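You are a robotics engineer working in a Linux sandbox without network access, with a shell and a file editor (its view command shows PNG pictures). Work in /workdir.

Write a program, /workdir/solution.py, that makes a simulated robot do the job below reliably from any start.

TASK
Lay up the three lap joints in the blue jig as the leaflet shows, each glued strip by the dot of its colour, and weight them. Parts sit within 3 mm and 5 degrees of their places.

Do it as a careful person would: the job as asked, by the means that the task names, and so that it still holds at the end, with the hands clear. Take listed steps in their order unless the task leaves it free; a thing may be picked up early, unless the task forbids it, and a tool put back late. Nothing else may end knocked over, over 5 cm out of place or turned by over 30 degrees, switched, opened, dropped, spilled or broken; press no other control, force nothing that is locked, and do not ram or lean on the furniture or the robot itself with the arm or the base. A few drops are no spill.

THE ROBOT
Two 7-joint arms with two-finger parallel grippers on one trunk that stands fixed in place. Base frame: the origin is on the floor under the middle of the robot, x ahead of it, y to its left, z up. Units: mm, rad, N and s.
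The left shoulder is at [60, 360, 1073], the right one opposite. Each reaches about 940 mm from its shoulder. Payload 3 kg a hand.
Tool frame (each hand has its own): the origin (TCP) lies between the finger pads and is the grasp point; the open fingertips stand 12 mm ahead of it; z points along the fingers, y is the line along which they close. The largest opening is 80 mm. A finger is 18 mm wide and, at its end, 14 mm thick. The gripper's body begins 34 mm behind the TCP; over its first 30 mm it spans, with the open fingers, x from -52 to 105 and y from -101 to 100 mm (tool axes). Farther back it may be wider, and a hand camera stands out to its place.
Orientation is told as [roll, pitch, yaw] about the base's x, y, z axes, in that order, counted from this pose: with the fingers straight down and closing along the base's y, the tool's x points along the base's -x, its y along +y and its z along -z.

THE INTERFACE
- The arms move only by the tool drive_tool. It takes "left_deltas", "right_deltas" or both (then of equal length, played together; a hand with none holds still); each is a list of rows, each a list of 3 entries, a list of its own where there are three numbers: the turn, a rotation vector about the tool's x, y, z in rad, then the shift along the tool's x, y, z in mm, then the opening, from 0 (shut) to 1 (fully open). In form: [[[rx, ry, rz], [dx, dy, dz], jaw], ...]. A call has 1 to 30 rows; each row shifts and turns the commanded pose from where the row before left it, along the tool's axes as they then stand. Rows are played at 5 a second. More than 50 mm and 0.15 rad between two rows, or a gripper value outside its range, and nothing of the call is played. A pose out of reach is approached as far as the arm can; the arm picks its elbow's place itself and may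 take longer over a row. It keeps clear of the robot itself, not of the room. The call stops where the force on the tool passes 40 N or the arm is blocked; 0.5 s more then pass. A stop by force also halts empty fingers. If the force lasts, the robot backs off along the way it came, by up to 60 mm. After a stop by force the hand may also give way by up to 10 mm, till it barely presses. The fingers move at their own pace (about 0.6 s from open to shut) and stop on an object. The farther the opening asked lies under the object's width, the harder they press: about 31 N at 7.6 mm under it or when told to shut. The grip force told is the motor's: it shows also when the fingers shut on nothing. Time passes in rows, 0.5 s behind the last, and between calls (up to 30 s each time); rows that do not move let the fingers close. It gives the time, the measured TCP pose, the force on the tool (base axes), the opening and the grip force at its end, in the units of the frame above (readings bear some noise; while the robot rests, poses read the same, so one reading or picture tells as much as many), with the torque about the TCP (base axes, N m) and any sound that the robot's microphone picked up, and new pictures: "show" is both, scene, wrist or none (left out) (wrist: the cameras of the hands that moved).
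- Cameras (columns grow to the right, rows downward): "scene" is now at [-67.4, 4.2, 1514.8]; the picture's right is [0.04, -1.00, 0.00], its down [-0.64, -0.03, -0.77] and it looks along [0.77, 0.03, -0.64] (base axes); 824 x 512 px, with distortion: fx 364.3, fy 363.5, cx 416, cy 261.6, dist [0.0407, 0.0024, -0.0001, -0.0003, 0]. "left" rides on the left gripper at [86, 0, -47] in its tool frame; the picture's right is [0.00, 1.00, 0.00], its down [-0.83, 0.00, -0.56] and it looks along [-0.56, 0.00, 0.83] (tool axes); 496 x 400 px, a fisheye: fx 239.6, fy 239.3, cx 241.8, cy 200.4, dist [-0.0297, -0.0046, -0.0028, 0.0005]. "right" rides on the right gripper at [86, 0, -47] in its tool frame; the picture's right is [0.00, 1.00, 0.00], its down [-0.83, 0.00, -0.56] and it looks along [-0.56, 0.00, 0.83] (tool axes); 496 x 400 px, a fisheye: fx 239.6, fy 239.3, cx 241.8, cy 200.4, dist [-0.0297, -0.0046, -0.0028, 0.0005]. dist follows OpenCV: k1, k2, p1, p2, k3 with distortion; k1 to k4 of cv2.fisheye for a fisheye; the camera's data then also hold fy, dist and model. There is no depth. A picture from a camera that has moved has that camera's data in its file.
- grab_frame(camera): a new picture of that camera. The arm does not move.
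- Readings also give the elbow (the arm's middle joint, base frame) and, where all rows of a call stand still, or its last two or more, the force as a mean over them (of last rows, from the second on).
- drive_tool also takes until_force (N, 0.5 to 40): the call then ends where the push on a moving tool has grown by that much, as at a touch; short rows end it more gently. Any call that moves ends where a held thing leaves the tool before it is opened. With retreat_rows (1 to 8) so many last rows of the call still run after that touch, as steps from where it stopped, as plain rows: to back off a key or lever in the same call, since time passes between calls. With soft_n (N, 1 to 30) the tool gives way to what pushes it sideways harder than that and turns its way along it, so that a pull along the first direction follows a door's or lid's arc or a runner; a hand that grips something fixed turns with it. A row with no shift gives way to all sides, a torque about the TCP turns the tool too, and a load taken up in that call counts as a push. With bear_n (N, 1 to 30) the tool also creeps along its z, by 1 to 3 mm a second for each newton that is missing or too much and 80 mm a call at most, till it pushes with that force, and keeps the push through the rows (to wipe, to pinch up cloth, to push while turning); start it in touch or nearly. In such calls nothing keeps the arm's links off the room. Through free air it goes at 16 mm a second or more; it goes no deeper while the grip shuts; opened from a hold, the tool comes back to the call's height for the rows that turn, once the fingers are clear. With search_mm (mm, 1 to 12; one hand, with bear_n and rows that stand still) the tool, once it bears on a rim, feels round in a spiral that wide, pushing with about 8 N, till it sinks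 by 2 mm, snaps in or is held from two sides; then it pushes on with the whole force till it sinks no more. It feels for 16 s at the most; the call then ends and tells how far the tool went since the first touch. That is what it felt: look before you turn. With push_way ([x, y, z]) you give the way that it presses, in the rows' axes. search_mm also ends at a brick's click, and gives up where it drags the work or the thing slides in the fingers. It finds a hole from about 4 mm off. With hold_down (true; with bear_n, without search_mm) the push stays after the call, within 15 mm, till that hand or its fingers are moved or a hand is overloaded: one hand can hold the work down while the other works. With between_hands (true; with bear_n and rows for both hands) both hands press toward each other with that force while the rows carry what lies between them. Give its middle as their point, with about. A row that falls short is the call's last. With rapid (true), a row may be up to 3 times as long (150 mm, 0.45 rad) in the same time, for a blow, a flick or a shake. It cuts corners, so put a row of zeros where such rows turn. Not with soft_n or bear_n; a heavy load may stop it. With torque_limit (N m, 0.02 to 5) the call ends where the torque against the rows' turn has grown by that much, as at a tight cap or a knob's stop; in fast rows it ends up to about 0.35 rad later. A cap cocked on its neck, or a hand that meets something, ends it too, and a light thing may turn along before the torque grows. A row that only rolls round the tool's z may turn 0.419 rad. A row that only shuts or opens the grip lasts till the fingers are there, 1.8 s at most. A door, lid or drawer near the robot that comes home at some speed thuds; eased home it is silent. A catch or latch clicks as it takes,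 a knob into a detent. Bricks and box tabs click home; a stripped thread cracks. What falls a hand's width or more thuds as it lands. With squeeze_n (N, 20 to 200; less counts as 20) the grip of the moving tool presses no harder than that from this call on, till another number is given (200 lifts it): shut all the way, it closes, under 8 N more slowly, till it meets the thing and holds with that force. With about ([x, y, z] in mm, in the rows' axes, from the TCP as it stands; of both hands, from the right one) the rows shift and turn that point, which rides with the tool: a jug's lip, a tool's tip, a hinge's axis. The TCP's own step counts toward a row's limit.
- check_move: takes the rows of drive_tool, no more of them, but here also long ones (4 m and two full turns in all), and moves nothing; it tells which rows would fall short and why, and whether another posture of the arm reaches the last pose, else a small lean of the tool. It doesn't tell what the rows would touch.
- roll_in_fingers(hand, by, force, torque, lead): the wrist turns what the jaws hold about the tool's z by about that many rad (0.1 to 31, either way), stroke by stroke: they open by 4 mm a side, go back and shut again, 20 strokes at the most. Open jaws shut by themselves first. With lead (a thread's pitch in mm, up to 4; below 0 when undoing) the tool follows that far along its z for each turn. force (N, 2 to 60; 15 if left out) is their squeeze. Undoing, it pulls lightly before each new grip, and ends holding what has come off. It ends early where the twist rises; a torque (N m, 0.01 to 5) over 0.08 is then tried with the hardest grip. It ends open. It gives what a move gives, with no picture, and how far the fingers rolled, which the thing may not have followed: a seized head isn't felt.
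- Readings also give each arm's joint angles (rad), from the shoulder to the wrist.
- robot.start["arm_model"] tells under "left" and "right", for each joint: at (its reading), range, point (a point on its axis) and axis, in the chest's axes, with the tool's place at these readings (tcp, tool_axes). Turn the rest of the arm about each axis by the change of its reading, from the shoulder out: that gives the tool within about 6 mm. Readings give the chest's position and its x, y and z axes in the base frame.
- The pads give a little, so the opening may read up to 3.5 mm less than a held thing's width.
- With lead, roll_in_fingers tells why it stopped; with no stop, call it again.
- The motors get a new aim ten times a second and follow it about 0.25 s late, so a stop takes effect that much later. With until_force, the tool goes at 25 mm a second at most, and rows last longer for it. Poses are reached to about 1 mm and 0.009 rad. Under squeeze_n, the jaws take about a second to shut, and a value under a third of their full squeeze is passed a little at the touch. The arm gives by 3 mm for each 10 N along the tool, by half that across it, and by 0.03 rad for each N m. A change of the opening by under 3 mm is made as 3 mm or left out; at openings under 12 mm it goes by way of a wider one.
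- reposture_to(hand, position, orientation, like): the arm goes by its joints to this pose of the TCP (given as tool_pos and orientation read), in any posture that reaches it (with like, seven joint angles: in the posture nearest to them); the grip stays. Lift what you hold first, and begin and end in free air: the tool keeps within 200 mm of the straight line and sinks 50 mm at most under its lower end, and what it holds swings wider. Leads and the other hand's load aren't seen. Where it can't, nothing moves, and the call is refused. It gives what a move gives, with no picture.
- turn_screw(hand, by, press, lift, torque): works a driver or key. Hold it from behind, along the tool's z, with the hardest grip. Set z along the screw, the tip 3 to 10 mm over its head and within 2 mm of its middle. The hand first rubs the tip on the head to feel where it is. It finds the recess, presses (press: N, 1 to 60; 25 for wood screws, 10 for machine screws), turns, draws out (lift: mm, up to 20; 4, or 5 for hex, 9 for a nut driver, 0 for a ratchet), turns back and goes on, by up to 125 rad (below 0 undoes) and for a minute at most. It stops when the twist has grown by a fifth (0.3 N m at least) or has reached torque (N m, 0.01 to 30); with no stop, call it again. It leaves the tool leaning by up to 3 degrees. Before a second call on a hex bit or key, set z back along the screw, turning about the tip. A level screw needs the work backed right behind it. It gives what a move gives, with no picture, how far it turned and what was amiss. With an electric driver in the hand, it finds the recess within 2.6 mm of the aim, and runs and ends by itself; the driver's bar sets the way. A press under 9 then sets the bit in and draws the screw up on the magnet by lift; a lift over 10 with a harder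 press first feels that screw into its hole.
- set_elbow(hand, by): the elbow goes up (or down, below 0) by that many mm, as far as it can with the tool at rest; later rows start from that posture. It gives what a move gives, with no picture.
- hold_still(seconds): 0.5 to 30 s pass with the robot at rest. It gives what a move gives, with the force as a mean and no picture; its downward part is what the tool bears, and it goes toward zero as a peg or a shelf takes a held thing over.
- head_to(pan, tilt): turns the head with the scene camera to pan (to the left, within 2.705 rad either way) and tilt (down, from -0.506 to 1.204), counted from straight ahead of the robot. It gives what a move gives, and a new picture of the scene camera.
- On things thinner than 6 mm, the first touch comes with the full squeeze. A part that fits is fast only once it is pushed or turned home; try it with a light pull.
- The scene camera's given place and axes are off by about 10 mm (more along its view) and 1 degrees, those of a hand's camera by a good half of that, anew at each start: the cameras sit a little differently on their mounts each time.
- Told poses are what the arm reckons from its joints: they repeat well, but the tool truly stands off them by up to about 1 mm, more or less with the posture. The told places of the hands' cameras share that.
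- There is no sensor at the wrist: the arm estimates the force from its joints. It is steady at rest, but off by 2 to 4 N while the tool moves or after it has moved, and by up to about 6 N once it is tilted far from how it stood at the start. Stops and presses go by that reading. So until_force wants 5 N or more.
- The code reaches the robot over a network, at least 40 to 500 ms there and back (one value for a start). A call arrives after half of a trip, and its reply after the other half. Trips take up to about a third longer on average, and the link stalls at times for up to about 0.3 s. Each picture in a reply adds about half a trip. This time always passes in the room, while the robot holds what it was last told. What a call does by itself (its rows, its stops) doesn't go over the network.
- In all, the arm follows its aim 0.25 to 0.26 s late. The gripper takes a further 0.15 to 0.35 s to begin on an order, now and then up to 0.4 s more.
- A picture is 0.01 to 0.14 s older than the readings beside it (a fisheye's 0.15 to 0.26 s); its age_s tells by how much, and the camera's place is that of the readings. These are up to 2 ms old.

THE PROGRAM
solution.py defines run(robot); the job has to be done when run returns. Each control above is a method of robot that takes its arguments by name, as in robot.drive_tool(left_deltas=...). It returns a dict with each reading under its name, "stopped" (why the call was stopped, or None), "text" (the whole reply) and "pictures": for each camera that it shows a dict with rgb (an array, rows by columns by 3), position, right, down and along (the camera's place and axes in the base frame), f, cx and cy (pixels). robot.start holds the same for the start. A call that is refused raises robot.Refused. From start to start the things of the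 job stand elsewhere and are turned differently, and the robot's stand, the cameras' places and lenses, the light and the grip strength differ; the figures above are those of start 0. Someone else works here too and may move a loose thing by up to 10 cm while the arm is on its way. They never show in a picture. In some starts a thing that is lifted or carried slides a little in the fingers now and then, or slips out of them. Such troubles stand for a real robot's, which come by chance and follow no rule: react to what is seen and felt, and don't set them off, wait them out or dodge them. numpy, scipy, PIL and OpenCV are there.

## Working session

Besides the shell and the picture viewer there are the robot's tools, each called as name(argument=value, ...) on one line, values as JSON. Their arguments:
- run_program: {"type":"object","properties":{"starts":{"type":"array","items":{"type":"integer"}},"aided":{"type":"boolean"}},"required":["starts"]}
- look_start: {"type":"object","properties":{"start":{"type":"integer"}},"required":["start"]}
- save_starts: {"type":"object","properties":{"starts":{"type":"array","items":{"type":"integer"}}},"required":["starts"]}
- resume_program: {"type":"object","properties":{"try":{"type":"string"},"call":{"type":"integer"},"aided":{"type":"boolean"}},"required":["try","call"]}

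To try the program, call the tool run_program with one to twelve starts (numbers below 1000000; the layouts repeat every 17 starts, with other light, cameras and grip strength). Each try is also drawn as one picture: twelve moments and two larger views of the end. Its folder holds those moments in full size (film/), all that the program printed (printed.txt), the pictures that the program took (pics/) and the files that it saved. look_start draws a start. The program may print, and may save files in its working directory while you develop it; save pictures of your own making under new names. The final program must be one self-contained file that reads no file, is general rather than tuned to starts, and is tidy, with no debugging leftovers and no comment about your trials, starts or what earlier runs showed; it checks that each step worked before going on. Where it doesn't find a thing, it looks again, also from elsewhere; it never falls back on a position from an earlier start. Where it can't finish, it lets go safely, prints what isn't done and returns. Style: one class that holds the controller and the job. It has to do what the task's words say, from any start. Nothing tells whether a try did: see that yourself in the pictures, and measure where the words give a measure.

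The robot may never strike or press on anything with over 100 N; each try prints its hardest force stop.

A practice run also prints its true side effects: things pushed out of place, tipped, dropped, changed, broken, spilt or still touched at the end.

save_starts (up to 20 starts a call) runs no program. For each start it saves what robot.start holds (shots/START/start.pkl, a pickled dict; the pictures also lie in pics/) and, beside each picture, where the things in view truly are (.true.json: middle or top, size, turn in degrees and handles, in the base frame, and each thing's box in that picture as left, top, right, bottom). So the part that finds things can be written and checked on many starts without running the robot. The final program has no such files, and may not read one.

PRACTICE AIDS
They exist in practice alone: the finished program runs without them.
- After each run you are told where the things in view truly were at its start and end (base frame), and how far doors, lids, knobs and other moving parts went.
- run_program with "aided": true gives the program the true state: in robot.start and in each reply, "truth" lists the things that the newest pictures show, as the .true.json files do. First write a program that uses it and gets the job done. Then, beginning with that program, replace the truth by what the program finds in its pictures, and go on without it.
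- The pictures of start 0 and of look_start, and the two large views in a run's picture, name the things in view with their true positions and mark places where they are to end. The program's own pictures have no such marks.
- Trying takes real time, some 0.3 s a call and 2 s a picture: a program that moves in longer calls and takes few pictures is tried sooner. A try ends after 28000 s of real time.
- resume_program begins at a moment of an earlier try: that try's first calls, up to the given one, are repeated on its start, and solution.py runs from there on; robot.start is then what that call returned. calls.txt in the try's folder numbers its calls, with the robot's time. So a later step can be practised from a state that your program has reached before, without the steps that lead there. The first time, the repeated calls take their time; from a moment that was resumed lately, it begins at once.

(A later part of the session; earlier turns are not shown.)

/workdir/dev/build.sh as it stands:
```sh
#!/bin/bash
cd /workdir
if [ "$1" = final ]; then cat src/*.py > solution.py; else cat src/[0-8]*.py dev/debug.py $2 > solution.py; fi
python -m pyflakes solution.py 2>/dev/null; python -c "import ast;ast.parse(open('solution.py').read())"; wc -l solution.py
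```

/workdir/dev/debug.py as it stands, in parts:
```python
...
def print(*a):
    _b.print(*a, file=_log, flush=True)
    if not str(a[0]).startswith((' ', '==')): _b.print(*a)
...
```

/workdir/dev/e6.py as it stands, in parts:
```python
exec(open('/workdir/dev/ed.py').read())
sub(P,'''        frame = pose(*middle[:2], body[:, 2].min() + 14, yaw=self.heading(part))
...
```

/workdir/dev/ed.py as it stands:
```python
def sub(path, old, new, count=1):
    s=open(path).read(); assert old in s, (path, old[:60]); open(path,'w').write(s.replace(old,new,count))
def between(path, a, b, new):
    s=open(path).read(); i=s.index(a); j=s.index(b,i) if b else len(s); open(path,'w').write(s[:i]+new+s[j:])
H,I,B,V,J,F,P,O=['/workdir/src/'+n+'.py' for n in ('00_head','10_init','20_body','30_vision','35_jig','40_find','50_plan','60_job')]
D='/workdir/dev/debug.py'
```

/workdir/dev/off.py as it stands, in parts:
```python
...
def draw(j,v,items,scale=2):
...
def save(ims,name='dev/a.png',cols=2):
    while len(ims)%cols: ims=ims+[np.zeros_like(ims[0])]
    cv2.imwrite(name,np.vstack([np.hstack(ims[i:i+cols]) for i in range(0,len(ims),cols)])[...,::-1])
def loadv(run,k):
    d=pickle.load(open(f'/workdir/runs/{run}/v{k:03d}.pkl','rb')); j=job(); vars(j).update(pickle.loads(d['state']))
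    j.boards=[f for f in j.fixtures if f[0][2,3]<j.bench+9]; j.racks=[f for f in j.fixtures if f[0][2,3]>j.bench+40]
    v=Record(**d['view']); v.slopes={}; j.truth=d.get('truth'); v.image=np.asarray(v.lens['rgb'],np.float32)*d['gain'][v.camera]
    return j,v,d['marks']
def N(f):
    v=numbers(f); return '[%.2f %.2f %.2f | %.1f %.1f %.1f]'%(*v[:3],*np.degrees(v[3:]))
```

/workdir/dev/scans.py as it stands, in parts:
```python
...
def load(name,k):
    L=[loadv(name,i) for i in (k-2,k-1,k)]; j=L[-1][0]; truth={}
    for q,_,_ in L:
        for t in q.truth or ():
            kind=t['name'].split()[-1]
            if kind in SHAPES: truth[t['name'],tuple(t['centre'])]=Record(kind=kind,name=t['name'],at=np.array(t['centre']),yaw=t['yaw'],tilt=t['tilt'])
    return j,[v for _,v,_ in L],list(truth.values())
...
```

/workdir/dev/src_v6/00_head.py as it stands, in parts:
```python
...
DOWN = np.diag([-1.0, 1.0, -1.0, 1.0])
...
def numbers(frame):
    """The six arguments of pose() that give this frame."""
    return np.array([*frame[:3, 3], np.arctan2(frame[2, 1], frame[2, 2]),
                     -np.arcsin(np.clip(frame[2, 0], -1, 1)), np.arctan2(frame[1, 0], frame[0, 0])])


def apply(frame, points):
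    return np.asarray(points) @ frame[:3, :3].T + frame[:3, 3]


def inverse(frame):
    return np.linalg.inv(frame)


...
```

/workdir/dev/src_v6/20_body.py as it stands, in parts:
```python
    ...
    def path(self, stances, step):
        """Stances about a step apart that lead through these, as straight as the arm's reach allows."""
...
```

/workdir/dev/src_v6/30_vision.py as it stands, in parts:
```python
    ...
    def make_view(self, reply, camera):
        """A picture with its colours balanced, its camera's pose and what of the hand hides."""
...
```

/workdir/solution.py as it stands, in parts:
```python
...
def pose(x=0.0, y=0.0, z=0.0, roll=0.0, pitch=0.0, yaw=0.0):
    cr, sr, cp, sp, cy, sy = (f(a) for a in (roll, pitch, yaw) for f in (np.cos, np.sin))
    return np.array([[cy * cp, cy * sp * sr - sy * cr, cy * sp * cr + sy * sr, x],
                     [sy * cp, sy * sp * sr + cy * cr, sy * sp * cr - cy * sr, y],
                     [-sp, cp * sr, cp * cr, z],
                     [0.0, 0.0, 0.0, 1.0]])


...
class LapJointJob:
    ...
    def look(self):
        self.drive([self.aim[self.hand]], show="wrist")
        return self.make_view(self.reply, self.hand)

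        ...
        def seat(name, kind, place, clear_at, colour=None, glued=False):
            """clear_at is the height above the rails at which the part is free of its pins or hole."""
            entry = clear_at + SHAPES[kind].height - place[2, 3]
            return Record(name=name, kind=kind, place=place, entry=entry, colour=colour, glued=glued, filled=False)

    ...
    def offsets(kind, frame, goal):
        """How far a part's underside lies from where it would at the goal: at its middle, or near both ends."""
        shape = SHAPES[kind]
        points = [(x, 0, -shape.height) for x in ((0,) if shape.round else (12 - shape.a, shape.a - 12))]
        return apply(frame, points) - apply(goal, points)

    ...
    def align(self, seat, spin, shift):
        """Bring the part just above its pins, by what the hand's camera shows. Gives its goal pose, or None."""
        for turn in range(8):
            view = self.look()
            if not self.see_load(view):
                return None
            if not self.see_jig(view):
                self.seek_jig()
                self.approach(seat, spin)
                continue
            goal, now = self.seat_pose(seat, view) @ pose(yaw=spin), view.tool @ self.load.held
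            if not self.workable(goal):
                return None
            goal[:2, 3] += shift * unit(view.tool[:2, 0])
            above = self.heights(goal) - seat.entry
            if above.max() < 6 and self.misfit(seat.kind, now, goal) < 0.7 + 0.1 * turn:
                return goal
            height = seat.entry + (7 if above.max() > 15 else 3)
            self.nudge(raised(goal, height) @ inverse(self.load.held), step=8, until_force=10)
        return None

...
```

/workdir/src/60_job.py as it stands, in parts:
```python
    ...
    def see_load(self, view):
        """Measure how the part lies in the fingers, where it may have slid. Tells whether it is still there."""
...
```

View /workdir/dev/a.png

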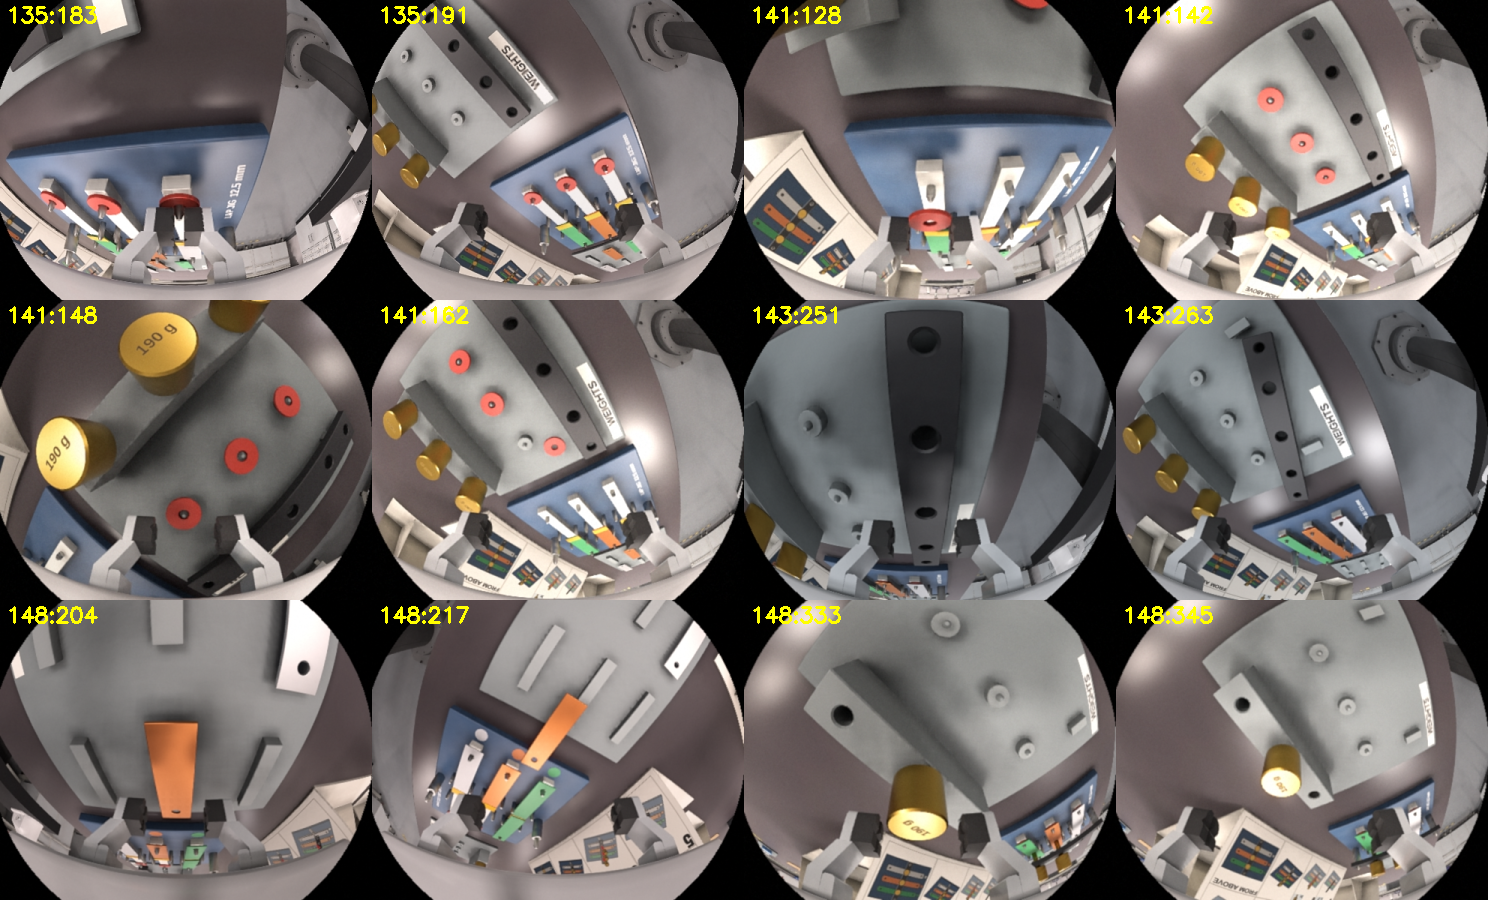

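View /workdir/dev/b.png

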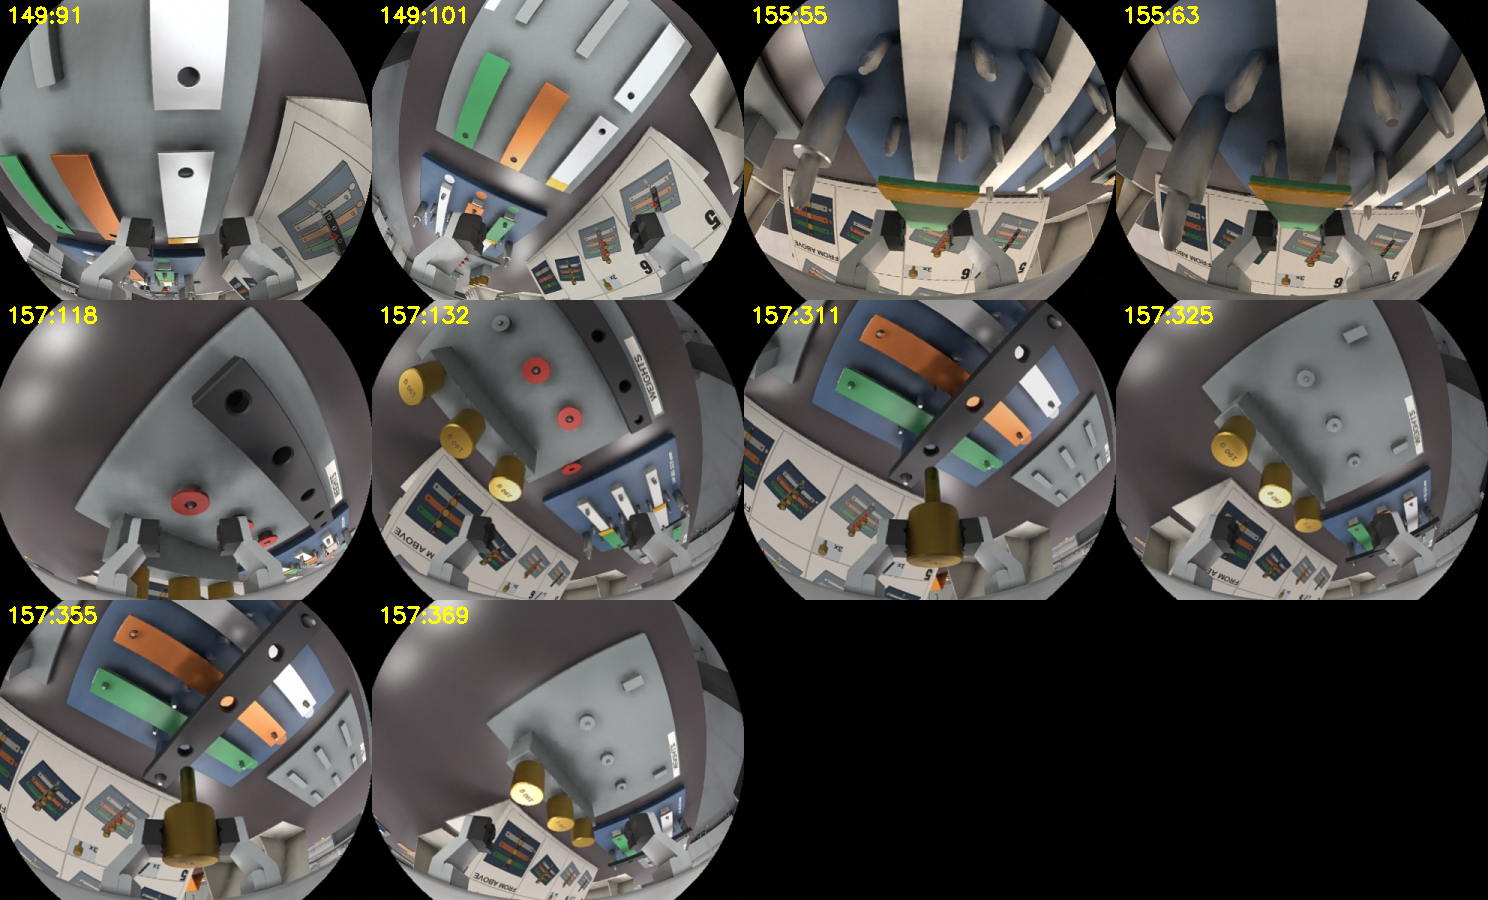

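```bash
cd /workdir; dev/build.sh
```

```text
1617 solution.py
```

run_program(starts=[157], aided=true)

```text
start 157: the program ran to its end; ended at 616 s after 292 calls; force stops 0; side effects: none; picture: runs/031_start157/film.png
truly, at the start (base frame, mm): bonding jig middle [760.0, -100.0, 864.0], turned -90.0 degrees; glued aluminium strip middle [786.0, 119.0, 847.0], turned -88.0 degrees; spacer disc middle [765.0, -310.0, 847.0], turned -90.0 degrees; plain aluminium strip middle [782.0, 239.0, 847.0], turned -88.0 degrees; plunger weight middle [831.0, -310.0, 873.0], turned -90.0 degrees; glued copper strip middle [667.0, 235.0, 847.0], turned -88.0 degrees; spacer disc middle [764.0, -365.0, 847.0], turned -90.0 degrees; plain copper strip middle [728.0, 117.0, 847.0], turned -88.0 degrees; plunger weight middle [830.0, -365.0, 873.0], turned -90.0 degrees; glued laminate strip middle [724.0, 237.0, 847.0], turned -88.0 degrees; spacer disc middle [764.0, -420.0, 847.0], turned -90.0 degrees; plain laminate strip middle [670.0, 115.0, 847.0], turned -88.0 degrees; plunger weight middle [830.0, -420.0, 873.0], turned -90.0 degrees; guide bar middle [704.0, -365.0, 851.0], turned -90.0 degrees; parts board middle [720.0, 177.0, 838.0], turned -88.0 degrees; parts board middle [760.0, -365.0, 853.0], turned -90.0 degrees
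truly, at the end (base frame, mm): bonding jig middle [760.0, -100.0, 864.0], turned -90.0 degrees; glued aluminium strip middle [710.0, -56.0, 855.0], turned -90.0 degrees; plain aluminium strip middle [710.0, -144.0, 858.0], turned -90.0 degrees; plunger weight middle [759.0, -100.0, 892.0], turned -97.0 degrees; glued copper strip middle [760.0, -56.0, 855.0], turned -90.0 degrees; plain copper strip middle [760.0, -144.0, 858.0], turned -90.0 degrees; plunger weight middle [709.0, -101.0, 892.0], turned -90.0 degrees; glued laminate strip middle [810.0, -56.0, 855.0], turned -90.0 degrees; plain laminate strip middle [810.0, -144.0, 858.0], turned -90.0 degrees; plunger weight middle [810.0, -100.0, 892.0], turned -96.0 degrees; guide bar middle [760.0, -100.0, 885.0], turned 180.0 degrees; small dumbbell middle [725.0, -699.0, 875.0], turned -90.0 degrees
truly, parts that move: second island drawer slides from 0 (shut) to 360 (open) mm: 0 at the start, 0 to 0 on the way, 0 at the end
The three lap joints are laid up and weighted.
```

```bash
cd /workdir; cp dev/final_v2.py solution.py; python dev/brief.py 031; awk '/LAY weight on the green/,/LAY weight on the orange/' runs/031_start157/log.txt | cut -c1-200 | head -90
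```

```text
## 031_start157  cal0.22 SCAN cal0.17 SCAN
   guide bar: r c1.6 o0 r0 p-0 y0 | 1.2 <v79 bar 0.67> 0.6 <v80 bar 0.57> sunk -0.0 0.2 lies 0.4
   weight green: r c1.4 o-0 r0 p-5 y0 | 1.3 2.4 0.6 stop <v89 bare 0.62> <v89 bare 0.61> <v89 bare 0.62> sunk 0.6 0.6 lies 0.9
   weight orange: r c0.1 o0 r0 p-0 y0 | 0.7 <v96 bare 0.63> <v96 bare 0.64> <v96 bare 0.61> sunk 0.6 0.6 lies 1.1
== LAY weight on the green joint
  TAKE right cost 1.4 grip [-0.26 0.00 -13.26 | 0.0 -5.0 0.0] spins 42 126 part [831.10 -421.72 905.76 | 0.0 0.0 -0.0]
   t489.8 r [760.40 -100.20 929.70 | 0.7 -0.4 0.0] miss [ 0.4 -0.   0.9  3.3  1.7  6.9] F [-0.3, -0.1, -0.3] w 34.9 sp 60 q [ 0.32  0.77  0.05  1.29 -0.03  1.07  0.37]  
   t492.7 r [832.70 -421.30 938.10 | 0.4 -4.9 42.5] miss [1.8 0.6 0.6 7.  1.3 9.1] F [-1.4, -0.8, -0.7] w 37.9 sp 40 q [-0.18  0.85  0.14  1.14 -0.04  1.1  -0.82]  
    v82 fit weight [830.72 -420.71 906.14 | 0.0 0.0 -0.0] d [-0.39 0.01 0.39 | 0.0 0.0 -0.0] sup 0.88 [0.6 1.  0.9 1. ]
   t495.7 r [830.50 -420.80 915.20 | -0.5 -4.9 42.3] miss [ 1.6  0.1 -0.3 -0.3  2.3  5.1] F [-0.8, -0.8, -1.5] w 37.9 sp 46 q [-0.18  0.86  0.13  1.19 -0.05  1.03 -0.81]  
    v83 fit weight [830.57 -420.89 906.40 | 0.0 0.0 -0.0] d [-0.14 -0.18 0.26 | 0.0 0.0 0.0] sup 0.86 [0.5 1.  1.  1. ]
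   t498.2 r [830.50 -421.20 903.60 | 0.3 -4.9 41.7] miss [ 1.6 -0.3 -0.9  5.   2.3  3.8] F [-0.8, -1.4, -0.8] w 37.9 sp 45 q [-0.18  0.88  0.13  1.18 -0.04  1.03 -0.81]  
   t500.3 r [830.90 -420.70 894.20 | -0.2 -4.9 42.1] miss [ 2.   0.2 -0.3  4.7  1.3  2.1] F [-0.9, -0.9, 0.2] w 37.9 sp 46 q [-0.17  0.89  0.13  1.19 -0.05  1.   -0.81]  
   t501.7 r [830.70 -420.80 893.80 | -0.2 -4.9 42.1] miss [ 1.8  0.1 -0.7  4.7  1.3  2.1] F [-1.1, -0.7, 0.0] w 28.8 sp 47 q [-0.18  0.89  0.13  1.19 -0.05  1.   -0.81]  
  taken
   t504.6 r [831.10 -420.40 949.80 | -0.2 -4.9 42.1] miss [2.2 0.5 0.3 4.7 1.3 2.1] F [-0.1, 0.0, -2.2] w 28.8 sp 42 q [-0.18  0.83  0.13  1.16 -0.04  1.1  -0.81]  
   t509.4 r [812.50 -99.90 963.70 | 0.1 -4.9 35.8] miss [1.6 0.9 0.3 1.  1.3 3.7] F [0.3, -1.0, -3.1] w 28.8 sp 22 q [ 0.25  0.92  0.15  0.96 -0.1   1.19 -0.26]  
      truth plunger weight [812.0, -99.0, 943.0] -96.0 0 [910.0, 976.0]
    v84 fit bare weight [812.07 -100.07 976.23 | 0.3 -1.1 35.8] d [-0.27 0.01 -0.18 | 0.1 -1.2 -0.0] sup 0.94 [0.8 0.9 1.  1.  1. ]
    v84 fit bare weight [812.07 -100.07 976.23 | 0.3 -1.1 35.8] d [-0.27 0.01 -0.18 | 0.1 -1.2 -0.0] sup 0.94 [0.8 0.9 1.  1.  1. ]
    v84 fit close jig [760.62 -100.49 853.70 | 0.1 -0.1 -90.4] d [-0.09 -0.18 -0.29 | 0.1 -0.1 0.0] sup 0.82 20
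    v84 fit bar [760.49 -100.42 889.67 | -0.0 -0.0 -0.3] d [-0.14 0.07 -0.03 | -0.0 -0.0 0.1] sup 0.88 [0.9 1.  1.  0.7 0.9 0.8 0.9]
   t512.1 r [810.60 -101.00 949.60 | -0.3 -3.9 35.8] miss [1.7 0.8 0.2 3.7 1.8 3.7] F [-0.5, -0.7, -3.4] w 28.8 sp 23 q [ 0.25  0.93  0.14  0.97 -0.11  1.18 -0.26]  
      truth plunger weight [810.0, -101.0, 929.0] -96.0 1 [896.0, 962.0]
    v85 fit bare weight [810.48 -101.01 962.62 | -0.0 1.6 35.8] d [-0.26 0.06 0.11 | 0.3 0.5 -0.0] sup 0.88 [0.8 0.9 1.  1.  0.7]
    v85 fit bare weight [810.29 -101.11 962.35 | -0.0 0.4 35.8] d [-0.20 0.07 0.02 | 0.2 0.4 -0.0] sup 0.84 [0.6 0.9 1.  1.  0.7]
    v85 fit close jig [760.52 -100.46 853.67 | 0.0 -0.1 -90.4] d [-0.02 -0.10 -0.04 | 0.0 -0.1 -0.0] sup 0.82 20
    v85 fit bar [760.35 -100.42 889.83 | -0.0 -0.2 -0.3] d [-0.18 0.04 0.16 | -0.0 -0.2 0.1] sup 0.74 [0.9 1.  0.2 0.8 0.7 0.9 0.8]
   t514.5 r [810.40 -100.20 945.70 | -0.1 -5.3 35.8] miss [1.5 0.6 0.3 6.7 3.  3.7] F [-0.7, -0.7, -3.4] w 28.8 sp 28 q [ 0.24  0.91  0.15  1.02 -0.1   1.12 -0.26]  
      truth plunger weight [810.0, -99.0, 925.0] -96.0 0 [892.0, 958.0]
    v86 fit bare weight [810.21 -100.38 958.93 | 0.2 0.8 35.8] d [-0.07 -0.14 0.33 | 0.3 1.1 -0.0] sup 0.83 [0.8 1.  1.  1.  0.3]
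    v86 fit bare weight [810.16 -100.41 958.96 | 0.2 0.9 35.8] d [0.12 -0.20 0.25 | 0.0 0.7 -0.0] sup 0.85 [0.9 1.  1.  1.  0.3]
    v86 fit bare weight [809.73 -100.39 959.93 | -0.6 4.8 35.8] d [-0.94 0.13 0.38 | -0.5 -1.7 -0.0] sup 0.70 [0.5 0.8 0.9 0.5 0.8]
    v86 fit close jig [760.70 -100.42 853.82 | 0.0 -0.1 -90.4] d [-0.04 0.18 0.16 | 0.0 -0.1 0.0] sup 0.85 20
    v86 fit bar [760.55 -100.13 889.83 | 0.0 -0.0 -0.4] d [-0.15 0.29 0.00 | 0.0 -0.0 0.0] sup 0.90 [0.9 1.  1.  0.8 0.9 0.9 0.9]
      misfit 1.37 [-0.29 0.27 34.64 | 0.2 0.9 0.2]
   t517.0 r [811.00 -100.00 946.30 | -0.3 -6.4 35.8] miss [1.1 0.8 0.9 3.7 1.4 3.7] F [-0.9, 0.0, -2.9] w 28.8 sp 31 q [ 0.24  0.9   0.15  1.06 -0.1   1.09 -0.26]  
      truth plunger weight [811.0, -99.0, 925.0] -96.0 1 [892.0, 959.0]
    v87 fit bare weight [810.76 -100.22 959.04 | 0.1 -1.7 35.8] d [0.17 -0.07 0.24 | 0.2 -0.3 0.0] sup 0.84 [0.5 1.  1.  1.  0.7]
    v87 fit bare weight [810.66 -100.32 959.33 | 0.1 -0.6 35.8] d [0.17 0.04 0.18 | -0.1 -0.4 -0.0] sup 0.77 [0.9 1.  1.  1.  0. ]
    v87 fit bare weight [810.68 -100.28 959.33 | 0.0 -0.6 35.8] d [-0.33 -0.08 -0.47 | 0.2 -1.5 -0.0] sup 0.77 [0.9 1.  1.  1.  0. ]
    v87 fit close jig [760.54 -100.24 853.92 | 0.1 -0.0 -90.4] d [-0.18 -0.16 0.10 | 0.1 -0.0 -0.0] sup 0.84 20
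    v87 fit bar [760.30 -100.11 889.90 | -0.0 -0.0 -0.3] d [-0.24 0.12 -0.03 | -0.0 -0.0 0.1] sup 0.85 [0.9 1.  0.8 0.8 0.7 0.8 0.9]
      misfit 2.44 [0.48 -0.12 34.62 | 0.1 -1.7 0.2]
   t519.5 r [810.00 -100.50 945.90 | -0.1 -4.8 35.8] miss [1.1 0.3 0.5 6.7 3.3 3.7] F [-0.7, -0.6, -3.1] w 28.8 sp 26 q [ 0.25  0.92  0.14  1.01 -0.1   1.14 -0.26]  
      truth plunger weight [809.0, -100.0, 925.0] -96.0 0 [892.0, 958.0]
    v88 fit bare weight [809.74 -100.39 958.49 | 0.2 -0.3 35.8] d [0.07 0.15 0.38 | 0.3 -0.5 0.0] sup 0.82 [0.6 1.  1.  1.  0.5]
    v88 fit bare weight [809.75 -100.48 958.54 | 0.3 -0.2 35.8] d [-0.14 0.15 0.20 | 0.2 -0.1 -0.0] sup 0.82 [0.6 1.  1.  1.  0.5]
    v88 fit bare weight [809.19 -100.75 959.40 | -0.3 3.4 35.8] d [-0.38 0.18 -0.61 | -0.2 -1.4 0.0] sup 0.85 [0.6 1.  0.9 0.9 0.8]
    v88 fit close jig [760.47 -100.31 854.08 | 0.1 -0.1 -90.4] d [0.07 -0.07 0.16 | 0.1 -0.1 0.0] sup 0.86 20
    v88 fit bar [760.27 -100.27 890.12 | -0.0 -0.1 -0.3] d [-0.20 0.04 0.04 | -0.0 -0.1 0.1] sup 0.87 [0.8 1.  1.  0.8 0.7 0.8 0.9]
      misfit 0.65 [-0.35 0.41 33.90 | 0.2 -0.3 0.2]
   t527.2 r [810.90 -100.00 912.70 | -0.1 -4.8 35.8] miss [0. 0. 0. 0. 0. 0.] F [-0.2, -0.8, -0.4] w 28.8 sp 28 q [ 0.25  0.96  0.14  1.03 -0.1   1.08 -0.26] NOT THERE stopped in row 25 (right hand): 
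      truth plunger weight [810.0, -100.0, 892.0] -96.0 0 [859.0, 925.0]
    v89 fit bare weight [810.52 -100.25 925.16 | -0.1 -1.1 35.8] d [-0.32 -0.00 -0.14 | 0.0 -1.2 -0.0] sup 0.62 [0.8 1.  0.1 0.4 0.8]
    v89 fit bare weight [810.53 -100.36 925.28 | 0.1 -0.9 35.8] d [-0.45 -0.25 -0.40 | -0.1 -0.6 -0.0] sup 0.61 [0.7 1.  0.1 0.4 0.8]
    v89 fit bare weight [810.54 -100.24 925.11 | -0.1 -1.2 35.8] d [-1.38 -0.01 0.72 | 0.1 -1.4 -0.0] sup 0.62 [0.8 1.  0.1 0.4 0.8]
      sunk True 0.6 0.6
   t530.0 r [810.90 -100.10 912.80 | -0.1 -4.8 35.8] miss [ 0.  -0.1  0.1  0.   0.   0. ] F [-0.4, -1.0, -0.2] w 37.8 sp 28 q [ 0.25  0.96  0.14  1.03 -0.1   1.08 -0.26]  
   t532.1 r [810.90 -99.60 952.20 | -0.1 -4.8 35.8] miss [ 0.   0.4 -0.5  0.   0.   0. ] F [-0.7, -0.8, -0.9] w 37.8 sp 25 q [ 0.25  0.92  0.14  0.99 -0.1   1.16 -0.26]  
    v90 fit close jig [760.72 -100.33 853.82 | 0.0 -0.1 -90.4] d [0.02 0.25 -0.27 | 0.0 -0.1 -0.0] sup 0.85 20
    v90 fit weight [810.60 -100.34 925.07 | 0.0 0.0 35.6] d [0.11 0.35 0.75 | 0.0 0.0 -0.0] sup 0.85 [0.7 1.  0.8 0.9]
      lies 0.9
== LAY weight on the orange joint
```

```bash
cd /workdir; python - <<'E'
import json,glob,os,numpy as np
for f in sorted(glob.glob('runs/030_start157/pics/*_right.json')):
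    k=int(os.path.basename(f).split('_')[0])
    if k<280: continue
    d=json.load(open(f)); r,dn,a=(np.array(d[x]) for x in ('right','down','along'))
    z=-0.56*dn+0.83*a; x=-0.83*dn-0.56*a; z/=np.linalg.norm(z); x/=np.linalg.norm(x)
    p=np.array(d['position'])-86*x+47*z
    print(k,p.round(1),'lean',np.degrees(np.arcsin(x[2])).round(1),'roll',np.degrees(np.arcsin(r[2])).round(1),'yaw',np.degrees(np.arctan2(-x[1],-x[0])).round(0))
E
```

```text
280 [ 761.8 -101.7  927.3] lean -0.2 roll 0.6 yaw -0.0
284 [ 831.  -366.8  940.1] lean -5.2 roll 0.2 yaw 42.0
286 [ 831.7 -365.8  916.8] lean -5.2 roll 0.2 yaw 42.0
292 [ 811.2 -102.   966. ] lean -5.2 roll -0.0 yaw 35.0
294 [ 810.9 -101.   952.2] lean -3.8 roll 0.1 yaw 35.0
296 [ 810.9 -100.5  947.8] lean -3.1 roll 0.0 yaw 35.0
298 [ 811.6 -101.1  947.6] lean -4.6 roll -0.5 yaw 35.0
300 [ 811.5 -100.9  948.2] lean -6.0 roll -0.2 yaw 35.0
303 [ 810.  -100.6  947.8] lean -5.0 roll -0.1 yaw 35.0
305 [ 811.5 -100.7  948.2] lean -6.2 roll 0.1 yaw 35.0
307 [ 810.3 -100.9  947.8] lean -4.9 roll -0.4 yaw 35.0
311 [ 811.5 -100.9  965.1] lean -6.3 roll -0.1 yaw 35.0
321 [ 800.5 -367.9 1001. ] lean 5.8 roll -0.0 yaw 0.0
323 [ 745.9 -395.9  981.2] lean -17.2 roll -0.3 yaw 17.0
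325 [ 799.9 -375.8  960.8] lean -0.0 roll 0.1 yaw 57.0
328 [ 831.3 -422.8  939.3] lean -5.2 roll 0.1 yaw 42.0
330 [ 832.3 -421.5  916.1] lean -5.2 roll 0.1 yaw 42.0
337 [ 811.  -101.1  964.4] lean -5.1 roll 0.4 yaw 36.0
339 [ 810.7 -100.5  951.4] lean -4.1 roll -0.1 yaw 36.0
341 [ 811.9 -100.4  948. ] lean -4.0 roll 0.6 yaw 35.0
343 [ 811.5 -101.   946.7] lean -6.1 roll 0.7 yaw 35.0
345 [ 812.6 -100.   946.9] lean -6.2 roll -0.1 yaw 35.0
347 [ 811.8 -101.2  947.6] lean -5.1 roll 0.1 yaw 35.0
349 [811.5 -99.8 946.6] lean -6.8 roll 0.2 yaw 35.0
351 [ 812.1 -101.2  948. ] lean -4.7 roll 0.1 yaw 35.0
355 [811.2 -99.9 964.3] lean -6.0 roll 0.1 yaw 35.0
365 [ 799.2 -421.1 1001.6] lean 5.9 roll -0.1 yaw 0.0
367 [ 746.6 -449.1  981.6] lean -17.0 roll -0.1 yaw 17.0
369 [ 798.  -428.   961.3] lean -0.0 roll 0.2 yaw 58.0
372 [ 833.8 -368.   939.2] lean -4.8 roll -0.1 yaw 46.0
375 [ 832.6 -367.   916.7] lean -5.5 roll -0.1 yaw 46.0
381 [ 810.6 -100.1  964. ] lean -5.1 roll 0.0 yaw 36.0
383 [ 811.1 -101.3  950.6] lean -3.4 roll -0.6 yaw 36.0
385 [ 811.  -101.3  946.9] lean -4.4 roll -0.1 yaw 36.0
387 [ 810.6 -100.1  946. ] lean -6.6 roll -0.1 yaw 36.0
389 [ 811.2 -101.2  945.7] lean -4.1 roll -0.5 yaw 36.0
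391 [ 811.2 -101.   912.5] lean -4.1 roll -0.5 yaw 36.0
395 [ 811.2 -101.3  948.7] lean -4.1 roll -0.5 yaw 36.0
397 [ 834.3 -312.6  948.2] lean -0.1 roll -0.1 yaw 48.0
399 [ 832.6 -311.6  915.5] lean -0.1 roll -0.1 yaw 48.0
405 [761.7 -99.5 963.8] lean -0.0 roll -0.2 yaw 42.0
407 [ 761.8 -101.   950.8] lean 0.8 roll 0.5 yaw 41.0
409 [ 761.  -100.6  946.5] lean 1.3 roll -0.1 yaw 41.0
411 [ 760.8 -100.8  912.7] lean 1.0 roll -0.1 yaw 41.0
414 [ 759.8 -101.6  949.4] lean 1.3 roll 0.2 yaw 41.0
417 [ 832.3 -423.6  948.3] lean -0.1 roll -0.1 yaw 41.0
419 [ 832.4 -422.4  915.9] lean -0.1 roll -0.1 yaw 41.0
425 [ 711.4 -100.2  963.8] lean -0.1 roll -0.1 yaw 41.0
427 [ 711.7 -100.   952.5] lean 1.5 roll -0.0 yaw 41.0
429 [ 710.4 -100.3  946.8] lean 1.5 roll -0.0 yaw 41.0
431 [ 711.4 -101.   948.2] lean 1.5 roll -0.0 yaw 41.0
433 [ 711.  -101.3  913.5] lean 1.2 roll 0.1 yaw 41.0
436 [ 710.4 -102.   953.2] lean 1.5 roll -0.2 yaw 41.0
```

```bash
cd /workdir; sed -n 1,57p src/30_vision.py; sed -n 125,183p src/30_vision.py
```

```text
    # ------------------------------------------------------------------ pictures

    def make_view(self, reply, camera):
        """A picture with its colours balanced, its camera's pose and what of the hand hides."""
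        picture = reply["pictures"][camera]
        told = np.eye(4)
        told[:3, :3] = Rotation.from_matrix(
            np.stack([picture[key] for key in ("right", "down", "along")], 1)).as_matrix()
        told[:3, 3] = picture["position"]
        rgb = np.asarray(picture["rgb"], np.float32)
        if camera not in self.gain:
            # Most of what a camera sees is grey.
            lit = rgb[(rgb.min(-1) > 20) & (rgb.max(-1) < 245)]
            self.gain[camera] = np.median(lit.mean(1, keepdims=True) / lit, 0)
        view = Record(camera=camera, told=told, eye=told @ self.mount[camera], lens=picture,
                      image=rgb * self.gain[camera], screens=[], slopes={})
        if camera in SIDE:
            view.tool, width = self.tool_pose(reply, camera), reply[camera + "_width"]
            view.screens = [(view.tool, *box) for box in self.hand_boxes(width - 1, width + 4)[:5]]
        return view

    @staticmethod
    def project(view, points, eye=None):
        """The pixels at which points of the base frame show."""
        eye = view.eye if eye is None else eye
        x, y, z = np.moveaxis((points - eye[:3, 3]) @ eye[:3, :3], -1, 0)
        lens = view.lens
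        k = lens["dist"]
        r = np.maximum(np.hypot(x, y), 1e-9)
        if lens["model"] == "fisheye":
            t = np.minimum(np.arctan2(r, z), 1.4)
            q = t * t
            scale = t * (1 + q * (k[0] + q * (k[1] + q * (k[2] + q * k[3])))) / r
        else:
            z = np.maximum(z, 0.4 * r)
            q = (r / z) ** 2
            scale = (1 + q * (k[0] + q * k[1])) / z
        return np.stack([lens["cx"] + lens["f"] * x * scale, lens["cy"] + lens["fy"] * y * scale], -1)

    def visible(self, view, points, screens=()):
        """Which points lie in the picture, with no box (frame, low corner, high corner) before them."""
        u, v = np.moveaxis(self.project(view, points), -1, 0)
        rows, columns = view.image.shape[:2]
        seen = (u > 5) & (u < columns - 6) & (v > 5) & (v < rows - 6)
        if view.camera in SIDE:
            seen &= np.hypot(u - view.lens["cx"], v - view.lens["cy"]) < 0.96 * view.lens["f"]
        for frame, low, high in (*view.screens, *screens):
            into = inverse(frame)
            eye = apply(into, view.eye[:3, 3])
            ray = apply(into, points) - eye
            ray[np.abs(ray) < 1e-9] = 1e-9
            one, other = (low - eye) / ray, (high - eye) / ray
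            enters, leaves = np.minimum(one, other).max(-1), np.maximum(one, other).min(-1)
            seen &= ~((enters < leaves) & (enters < 1) & (leaves > 0))
        return seen

    @staticmethod

    @staticmethod
    def weight_outline(eye, stem):
        """A weight's edges: its head's rims and wall, and what of its stem the head leaves in view."""
        radius, out = SHAPES["weight"].a, np.hypot(eye[0], eye[1])
        half = np.pi if eye[2] > 0 else 1.1
        runs = [arc(0, 0, -0.5, radius - 0.3, int(9 * half), np.arctan2(eye[1], eye[0]), half)]
        if out > 2 * radius:
            runs += trunk(0, 0, radius - 0.15, -2, 0.7 - HEAD_HEIGHT, eye, 10)
            hidden = HEAD_HEIGHT + 2 + radius * max(eye[2] + HEAD_HEIGHT, 0) / (out - radius)
            if stem and hidden < 60:
                runs += trunk(0, 0, STEM_RADIUS, -hidden, -SHAPES["weight"].height, eye, 10)
        return [(run, 0) for run in runs]

    def outline(self, kind, eye):
        """A thing's edges as seen from eye, in its own frame: runs of points, each with the height of its side."""
        if kind in ("jig", "close jig"):
            return self.jig_outline(eye, kind == "close jig")
        if kind in ("weight", "bare weight"):
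            return self.weight_outline(eye, kind == "bare weight")
        shape = SHAPES[kind]
        rim = [arc(0, 0, 0, shape.a, 36)] if shape.round else oblong(0, 0, shape.a, shape.b, 24, 8)
        return [(run, shape.height) for run in rim + [arc(x, 0, 0, r, 14, half=-np.pi) for x, r in shape.holes]]

    def samples(self, view, kind, frame, screens, lower=False):
        """The outline's points: own places, pixels, directions in the picture, run numbers, and which are in view.

        With lower, they lie on the other edge that may show there: the foot of a side that faces the camera,
        the top of a strip's glue, or the inner rim of a chamfer.
        """
        eye = apply(inverse(frame), view.eye[:3, 3])
        runs = self.outline(kind, eye)
        table = np.vstack([points for points, _ in runs])
        run = np.repeat(np.arange(len(runs)), [len(points) for points, _ in runs])
        own, way = table[:, :3], table[:, 3:]
        if lower:
            facing = np.cross(eye - own, way)[:, 2] > 0
            glue = (own[:, 0] < GLUE_X) & (kind == "strip")
            chamfer = CHAMFER * (run >= 4) * (kind == "bar")
            own += chamfer[:, None] * np.cross(way, (0, 0, 1))
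            own[:, 2] += np.where(facing, -np.array([height for _, height in runs])[run], GLUE_HEIGHT * glue - chamfer)
        at = self.project(view, apply(frame, own))
        along = unit(self.project(view, apply(frame, own + 0.2 * way)) - at)
        return own, at, along, run, self.visible(view, apply(frame, own), screens)

    def edges(self, view, kind, frame, reach, screens=()):
        """For each point of the outline in view, the clearest edge within reach pixels across it."""
        own, at, along, run, seen = (np.concatenate(pair) for pair in zip(
            *(self.samples(view, kind, frame, screens, lower) for lower in (False, True))))
        across = along @ np.array([[0.0, 1.0], [-1.0, 0.0]])
        steps = np.arange(-reach - 3, reach + 3.1, 0.5)
        lines = at[:, None] + steps[:, None] * across[:, None]
        profile = np.mean([self.pixels(view.image, lines + k * along[:, None]) for k in (-1, 0, 1)], 0)
        slope = 2 * np.linalg.norm(gaussian_filter1d(profile, 1.6, axis=1, order=1, mode="nearest"), axis=2)
        worth = (np.where(slope == maximum_filter(slope, (1, 3)), slope, 0) / (1 + (steps / reach) ** 2))[:, 6:-6]
        best = worth.argmax(1) + 6
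        before, top, after = (slope[np.arange(len(own)), best + k] for k in (-1, 0, 1))
        offset = steps[best] + 0.25 * np.clip((before - after) / (before - 2 * top + after - 1e-6), -1, 1)
        good = (top > 5) & (top >= before) & (top >= after)
```

```bash
cd /workdir/dev; cat > t41.py <<'E'
from off import *
import json
j,v0,_=loadv('031_start157',84)
rel=inverse(v0.tool)@v0.told
print('gripped',N(DOWN@j.load.gripped))
ims=[]
for ks in ((292,294,296,298,300,303,305,307),(337,339,341,343,345,347,349,351)):
    j.load.held=j.load.gripped; j.holding=lambda:True; j.load.depth=26
    for k in ks:
        f=f'/workdir/runs/030_start157/pics/{k:03d}_right'
        p=json.load(open(f+'.json')); p['rgb']=cv2.imread(f+'.png')[...,::-1]
        told=np.eye(4); told[:3,:3]=Rotation.from_matrix(np.stack([p[x] for x in ('right','down','along')],1)).as_matrix(); told[:3,3]=p['position']
        tool=told@inverse(rel); n=numbers(tool@DOWN)
        v=j.make_view({'pictures':{'right':p},'right_tool_pos':n[:3],'right_orientation':n[3:],'right_width':28.8},'right')
        j.see_load(v); h=j.load.held
        fit=j.fit('bare weight',v.tool@h,[v],(1e-5,)*6)
        print(k,'tool pitch %.1f'%np.degrees(n[4]),'held',N(DOWN@h),'tip',apply(DOWN@h,[0,0,-66]).round(2),np.array(list(fit.shares.values())).round(1))
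        if ks[0]==292: ims.append(draw(j,v,[('bare weight',v.tool@h)],4)[700:1500,750:1220])
save(ims,'/workdir/dev/a.png',4)
E
python t41.py; python - <<'E'
import cv2; im=cv2.imread('/workdir/dev/a.png'); cv2.imwrite('/workdir/dev/a.png',cv2.resize(im,None,fx=.75,fy=.75,interpolation=cv2.INTER_AREA))
E
```

```text
gripped [0.93 0.00 12.57 | 0.0 5.0 0.0]
292 tool pitch -5.0 held [1.34 0.03 11.93 | -0.1 5.1 0.0] tip [ -4.56  -0.04 -53.81] [0.7 0.9 1.  1.  0.7]
294 tool pitch -3.6 held [1.07 0.00 12.27 | 0.0 5.2 0.0] tip [ -4.88   0.02 -53.47] [0.8 0.9 1.  1.  0.7]
296 tool pitch -2.9 held [1.23 -0.16 12.15 | 0.2 5.7 -0.0] tip [ -5.37   0.04 -53.51] [0.8 0.9 1.  1.  0.5]
298 tool pitch -4.4 held [1.15 -0.04 12.20 | 0.1 6.0 -0.0] tip [ -5.69   0.03 -53.45] [0.8 1.  1.  1.  0.5]
300 tool pitch -5.8 held [1.21 -0.04 12.18 | -0.0 6.0 0.0] tip [ -5.73  -0.05 -53.46] [0.9 0.9 1.  1.  0. ]
303 tool pitch -4.8 held [1.18 0.01 12.18 | -0.1 6.1 0.0] tip [ -5.88  -0.09 -53.44] [0.9 1.  1.  0.9 0.7]
305 tool pitch -6.0 held [1.26 -0.07 12.06 | 0.1 5.3 0.0] tip [ -4.85   0.01 -53.66] [0.8 0.9 1.  1.  0.7]
307 tool pitch -4.7 held [1.24 -0.04 12.14 | -0.0 6.1 0.0] tip [ -5.72  -0.07 -53.49] [0.8 0.9 1.  1.  0.7]
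337 tool pitch -4.9 held [0.55 0.09 12.01 | -0.3 3.9 -0.0] tip [ -3.91  -0.23 -53.84] [0.8 0.9 1.  1.  1. ]
339 tool pitch -3.9 held [0.57 0.09 12.16 | -0.3 4.2 -0.0] tip [ -4.22  -0.31 -53.67] [0.5 0.9 1.  1.  0.5]
341 tool pitch -3.8 held [0.49 0.11 12.64 | -0.5 5.8 -0.0] tip [ -6.13  -0.41 -53.02] [0.8 1.  1.  1.  0.7]
343 tool pitch -5.9 held [0.41 0.02 12.67 | -0.4 6.2 -0.0] tip [ -6.71  -0.43 -52.94] [0.9 0.8 1.  1.  1.  0.7]
345 tool pitch -6.0 held [0.64 -0.02 12.54 | -0.3 5.9 0.0] tip [ -6.16  -0.36 -53.11] [0.9 0.9 1.  1.  0. ]
347 tool pitch -4.9 held [0.50 -0.08 12.60 | -0.3 6.2 0.0] tip [ -6.62  -0.38 -53.01] [0.9 0.9 1.  1.  1.  0.5]
349 tool pitch -6.6 held [0.42 -0.04 12.65 | -0.3 6.4 0.0] tip [ -6.93  -0.4  -52.94] [0.9 0.8 0.9 1.  1.  0.2]
351 tool pitch -4.5 held [0.60 0.00 12.56 | -0.3 6.1 0.0] tip [ -6.46  -0.36 -53.06] [0.9 0.9 1.  1.  0.5]
```

View /workdir/dev/a.png

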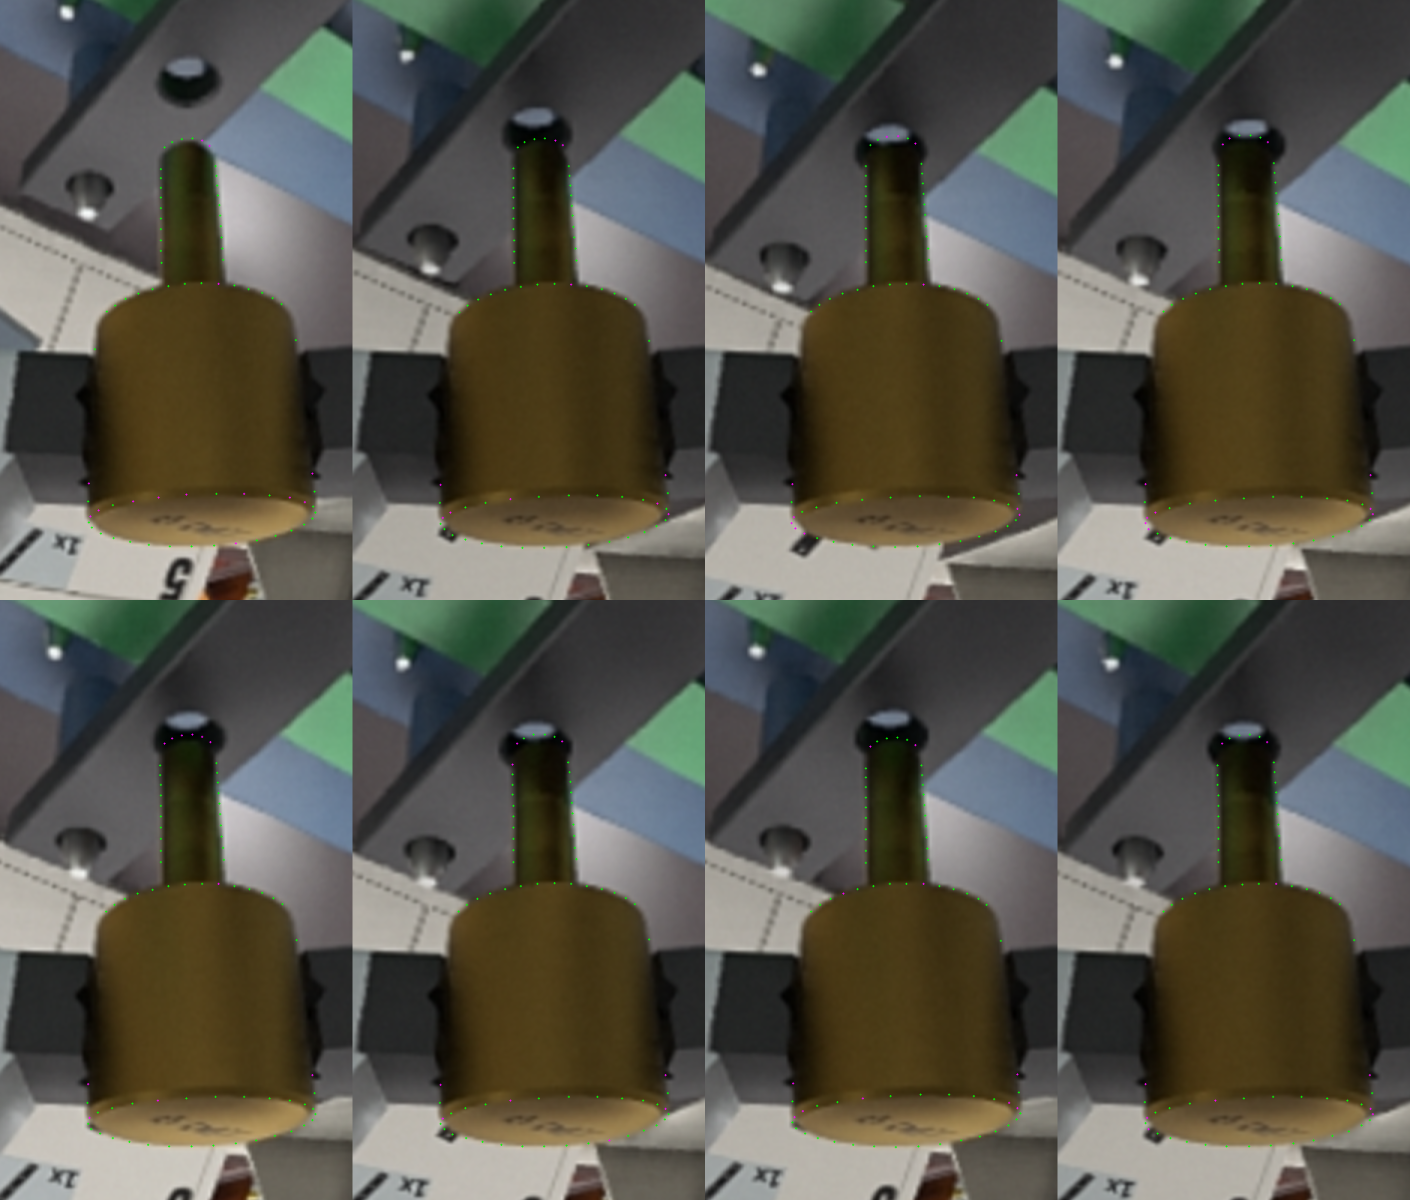

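```bash
cd /workdir; python - <<'E'
exec(open('/workdir/dev/ed.py').read())
sub(O,'''        for turn in range(8):
            view = self.look()
            if not self.see_load(view):
                return None
''','''        for turn in range(8):
            view, before = self.look(), self.load.held
            if not self.see_load(view):
                return None
            if turn > 2 and np.abs(self.offsets(seat.kind, self.load.held, before)).max() < 3:
                # Edges behind the part can make its readings waver, so small changes are averaged by now.
                self.load.held = before @ pose(*numbers(inverse(before) @ self.load.held) / (turn - 1))
''')
E
awk 'length>120' src/*.py; dev/build.sh final; cp solution.py dev/final_v3.py; diff dev/final_v2.py solution.py
```

```text
1516 solution.py
1365c1365
<             view = self.look()
---
>             view, before = self.look(), self.load.held
1367a1368,1370
>             if turn > 2 and np.abs(self.offsets(seat.kind, self.load.held, before)).max() < 3:
>                 # Edges behind the part can make its readings waver, so small changes are averaged by now.
>                 self.load.held = before @ pose(*numbers(inverse(before) @ self.load.held) / (turn - 1))
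```

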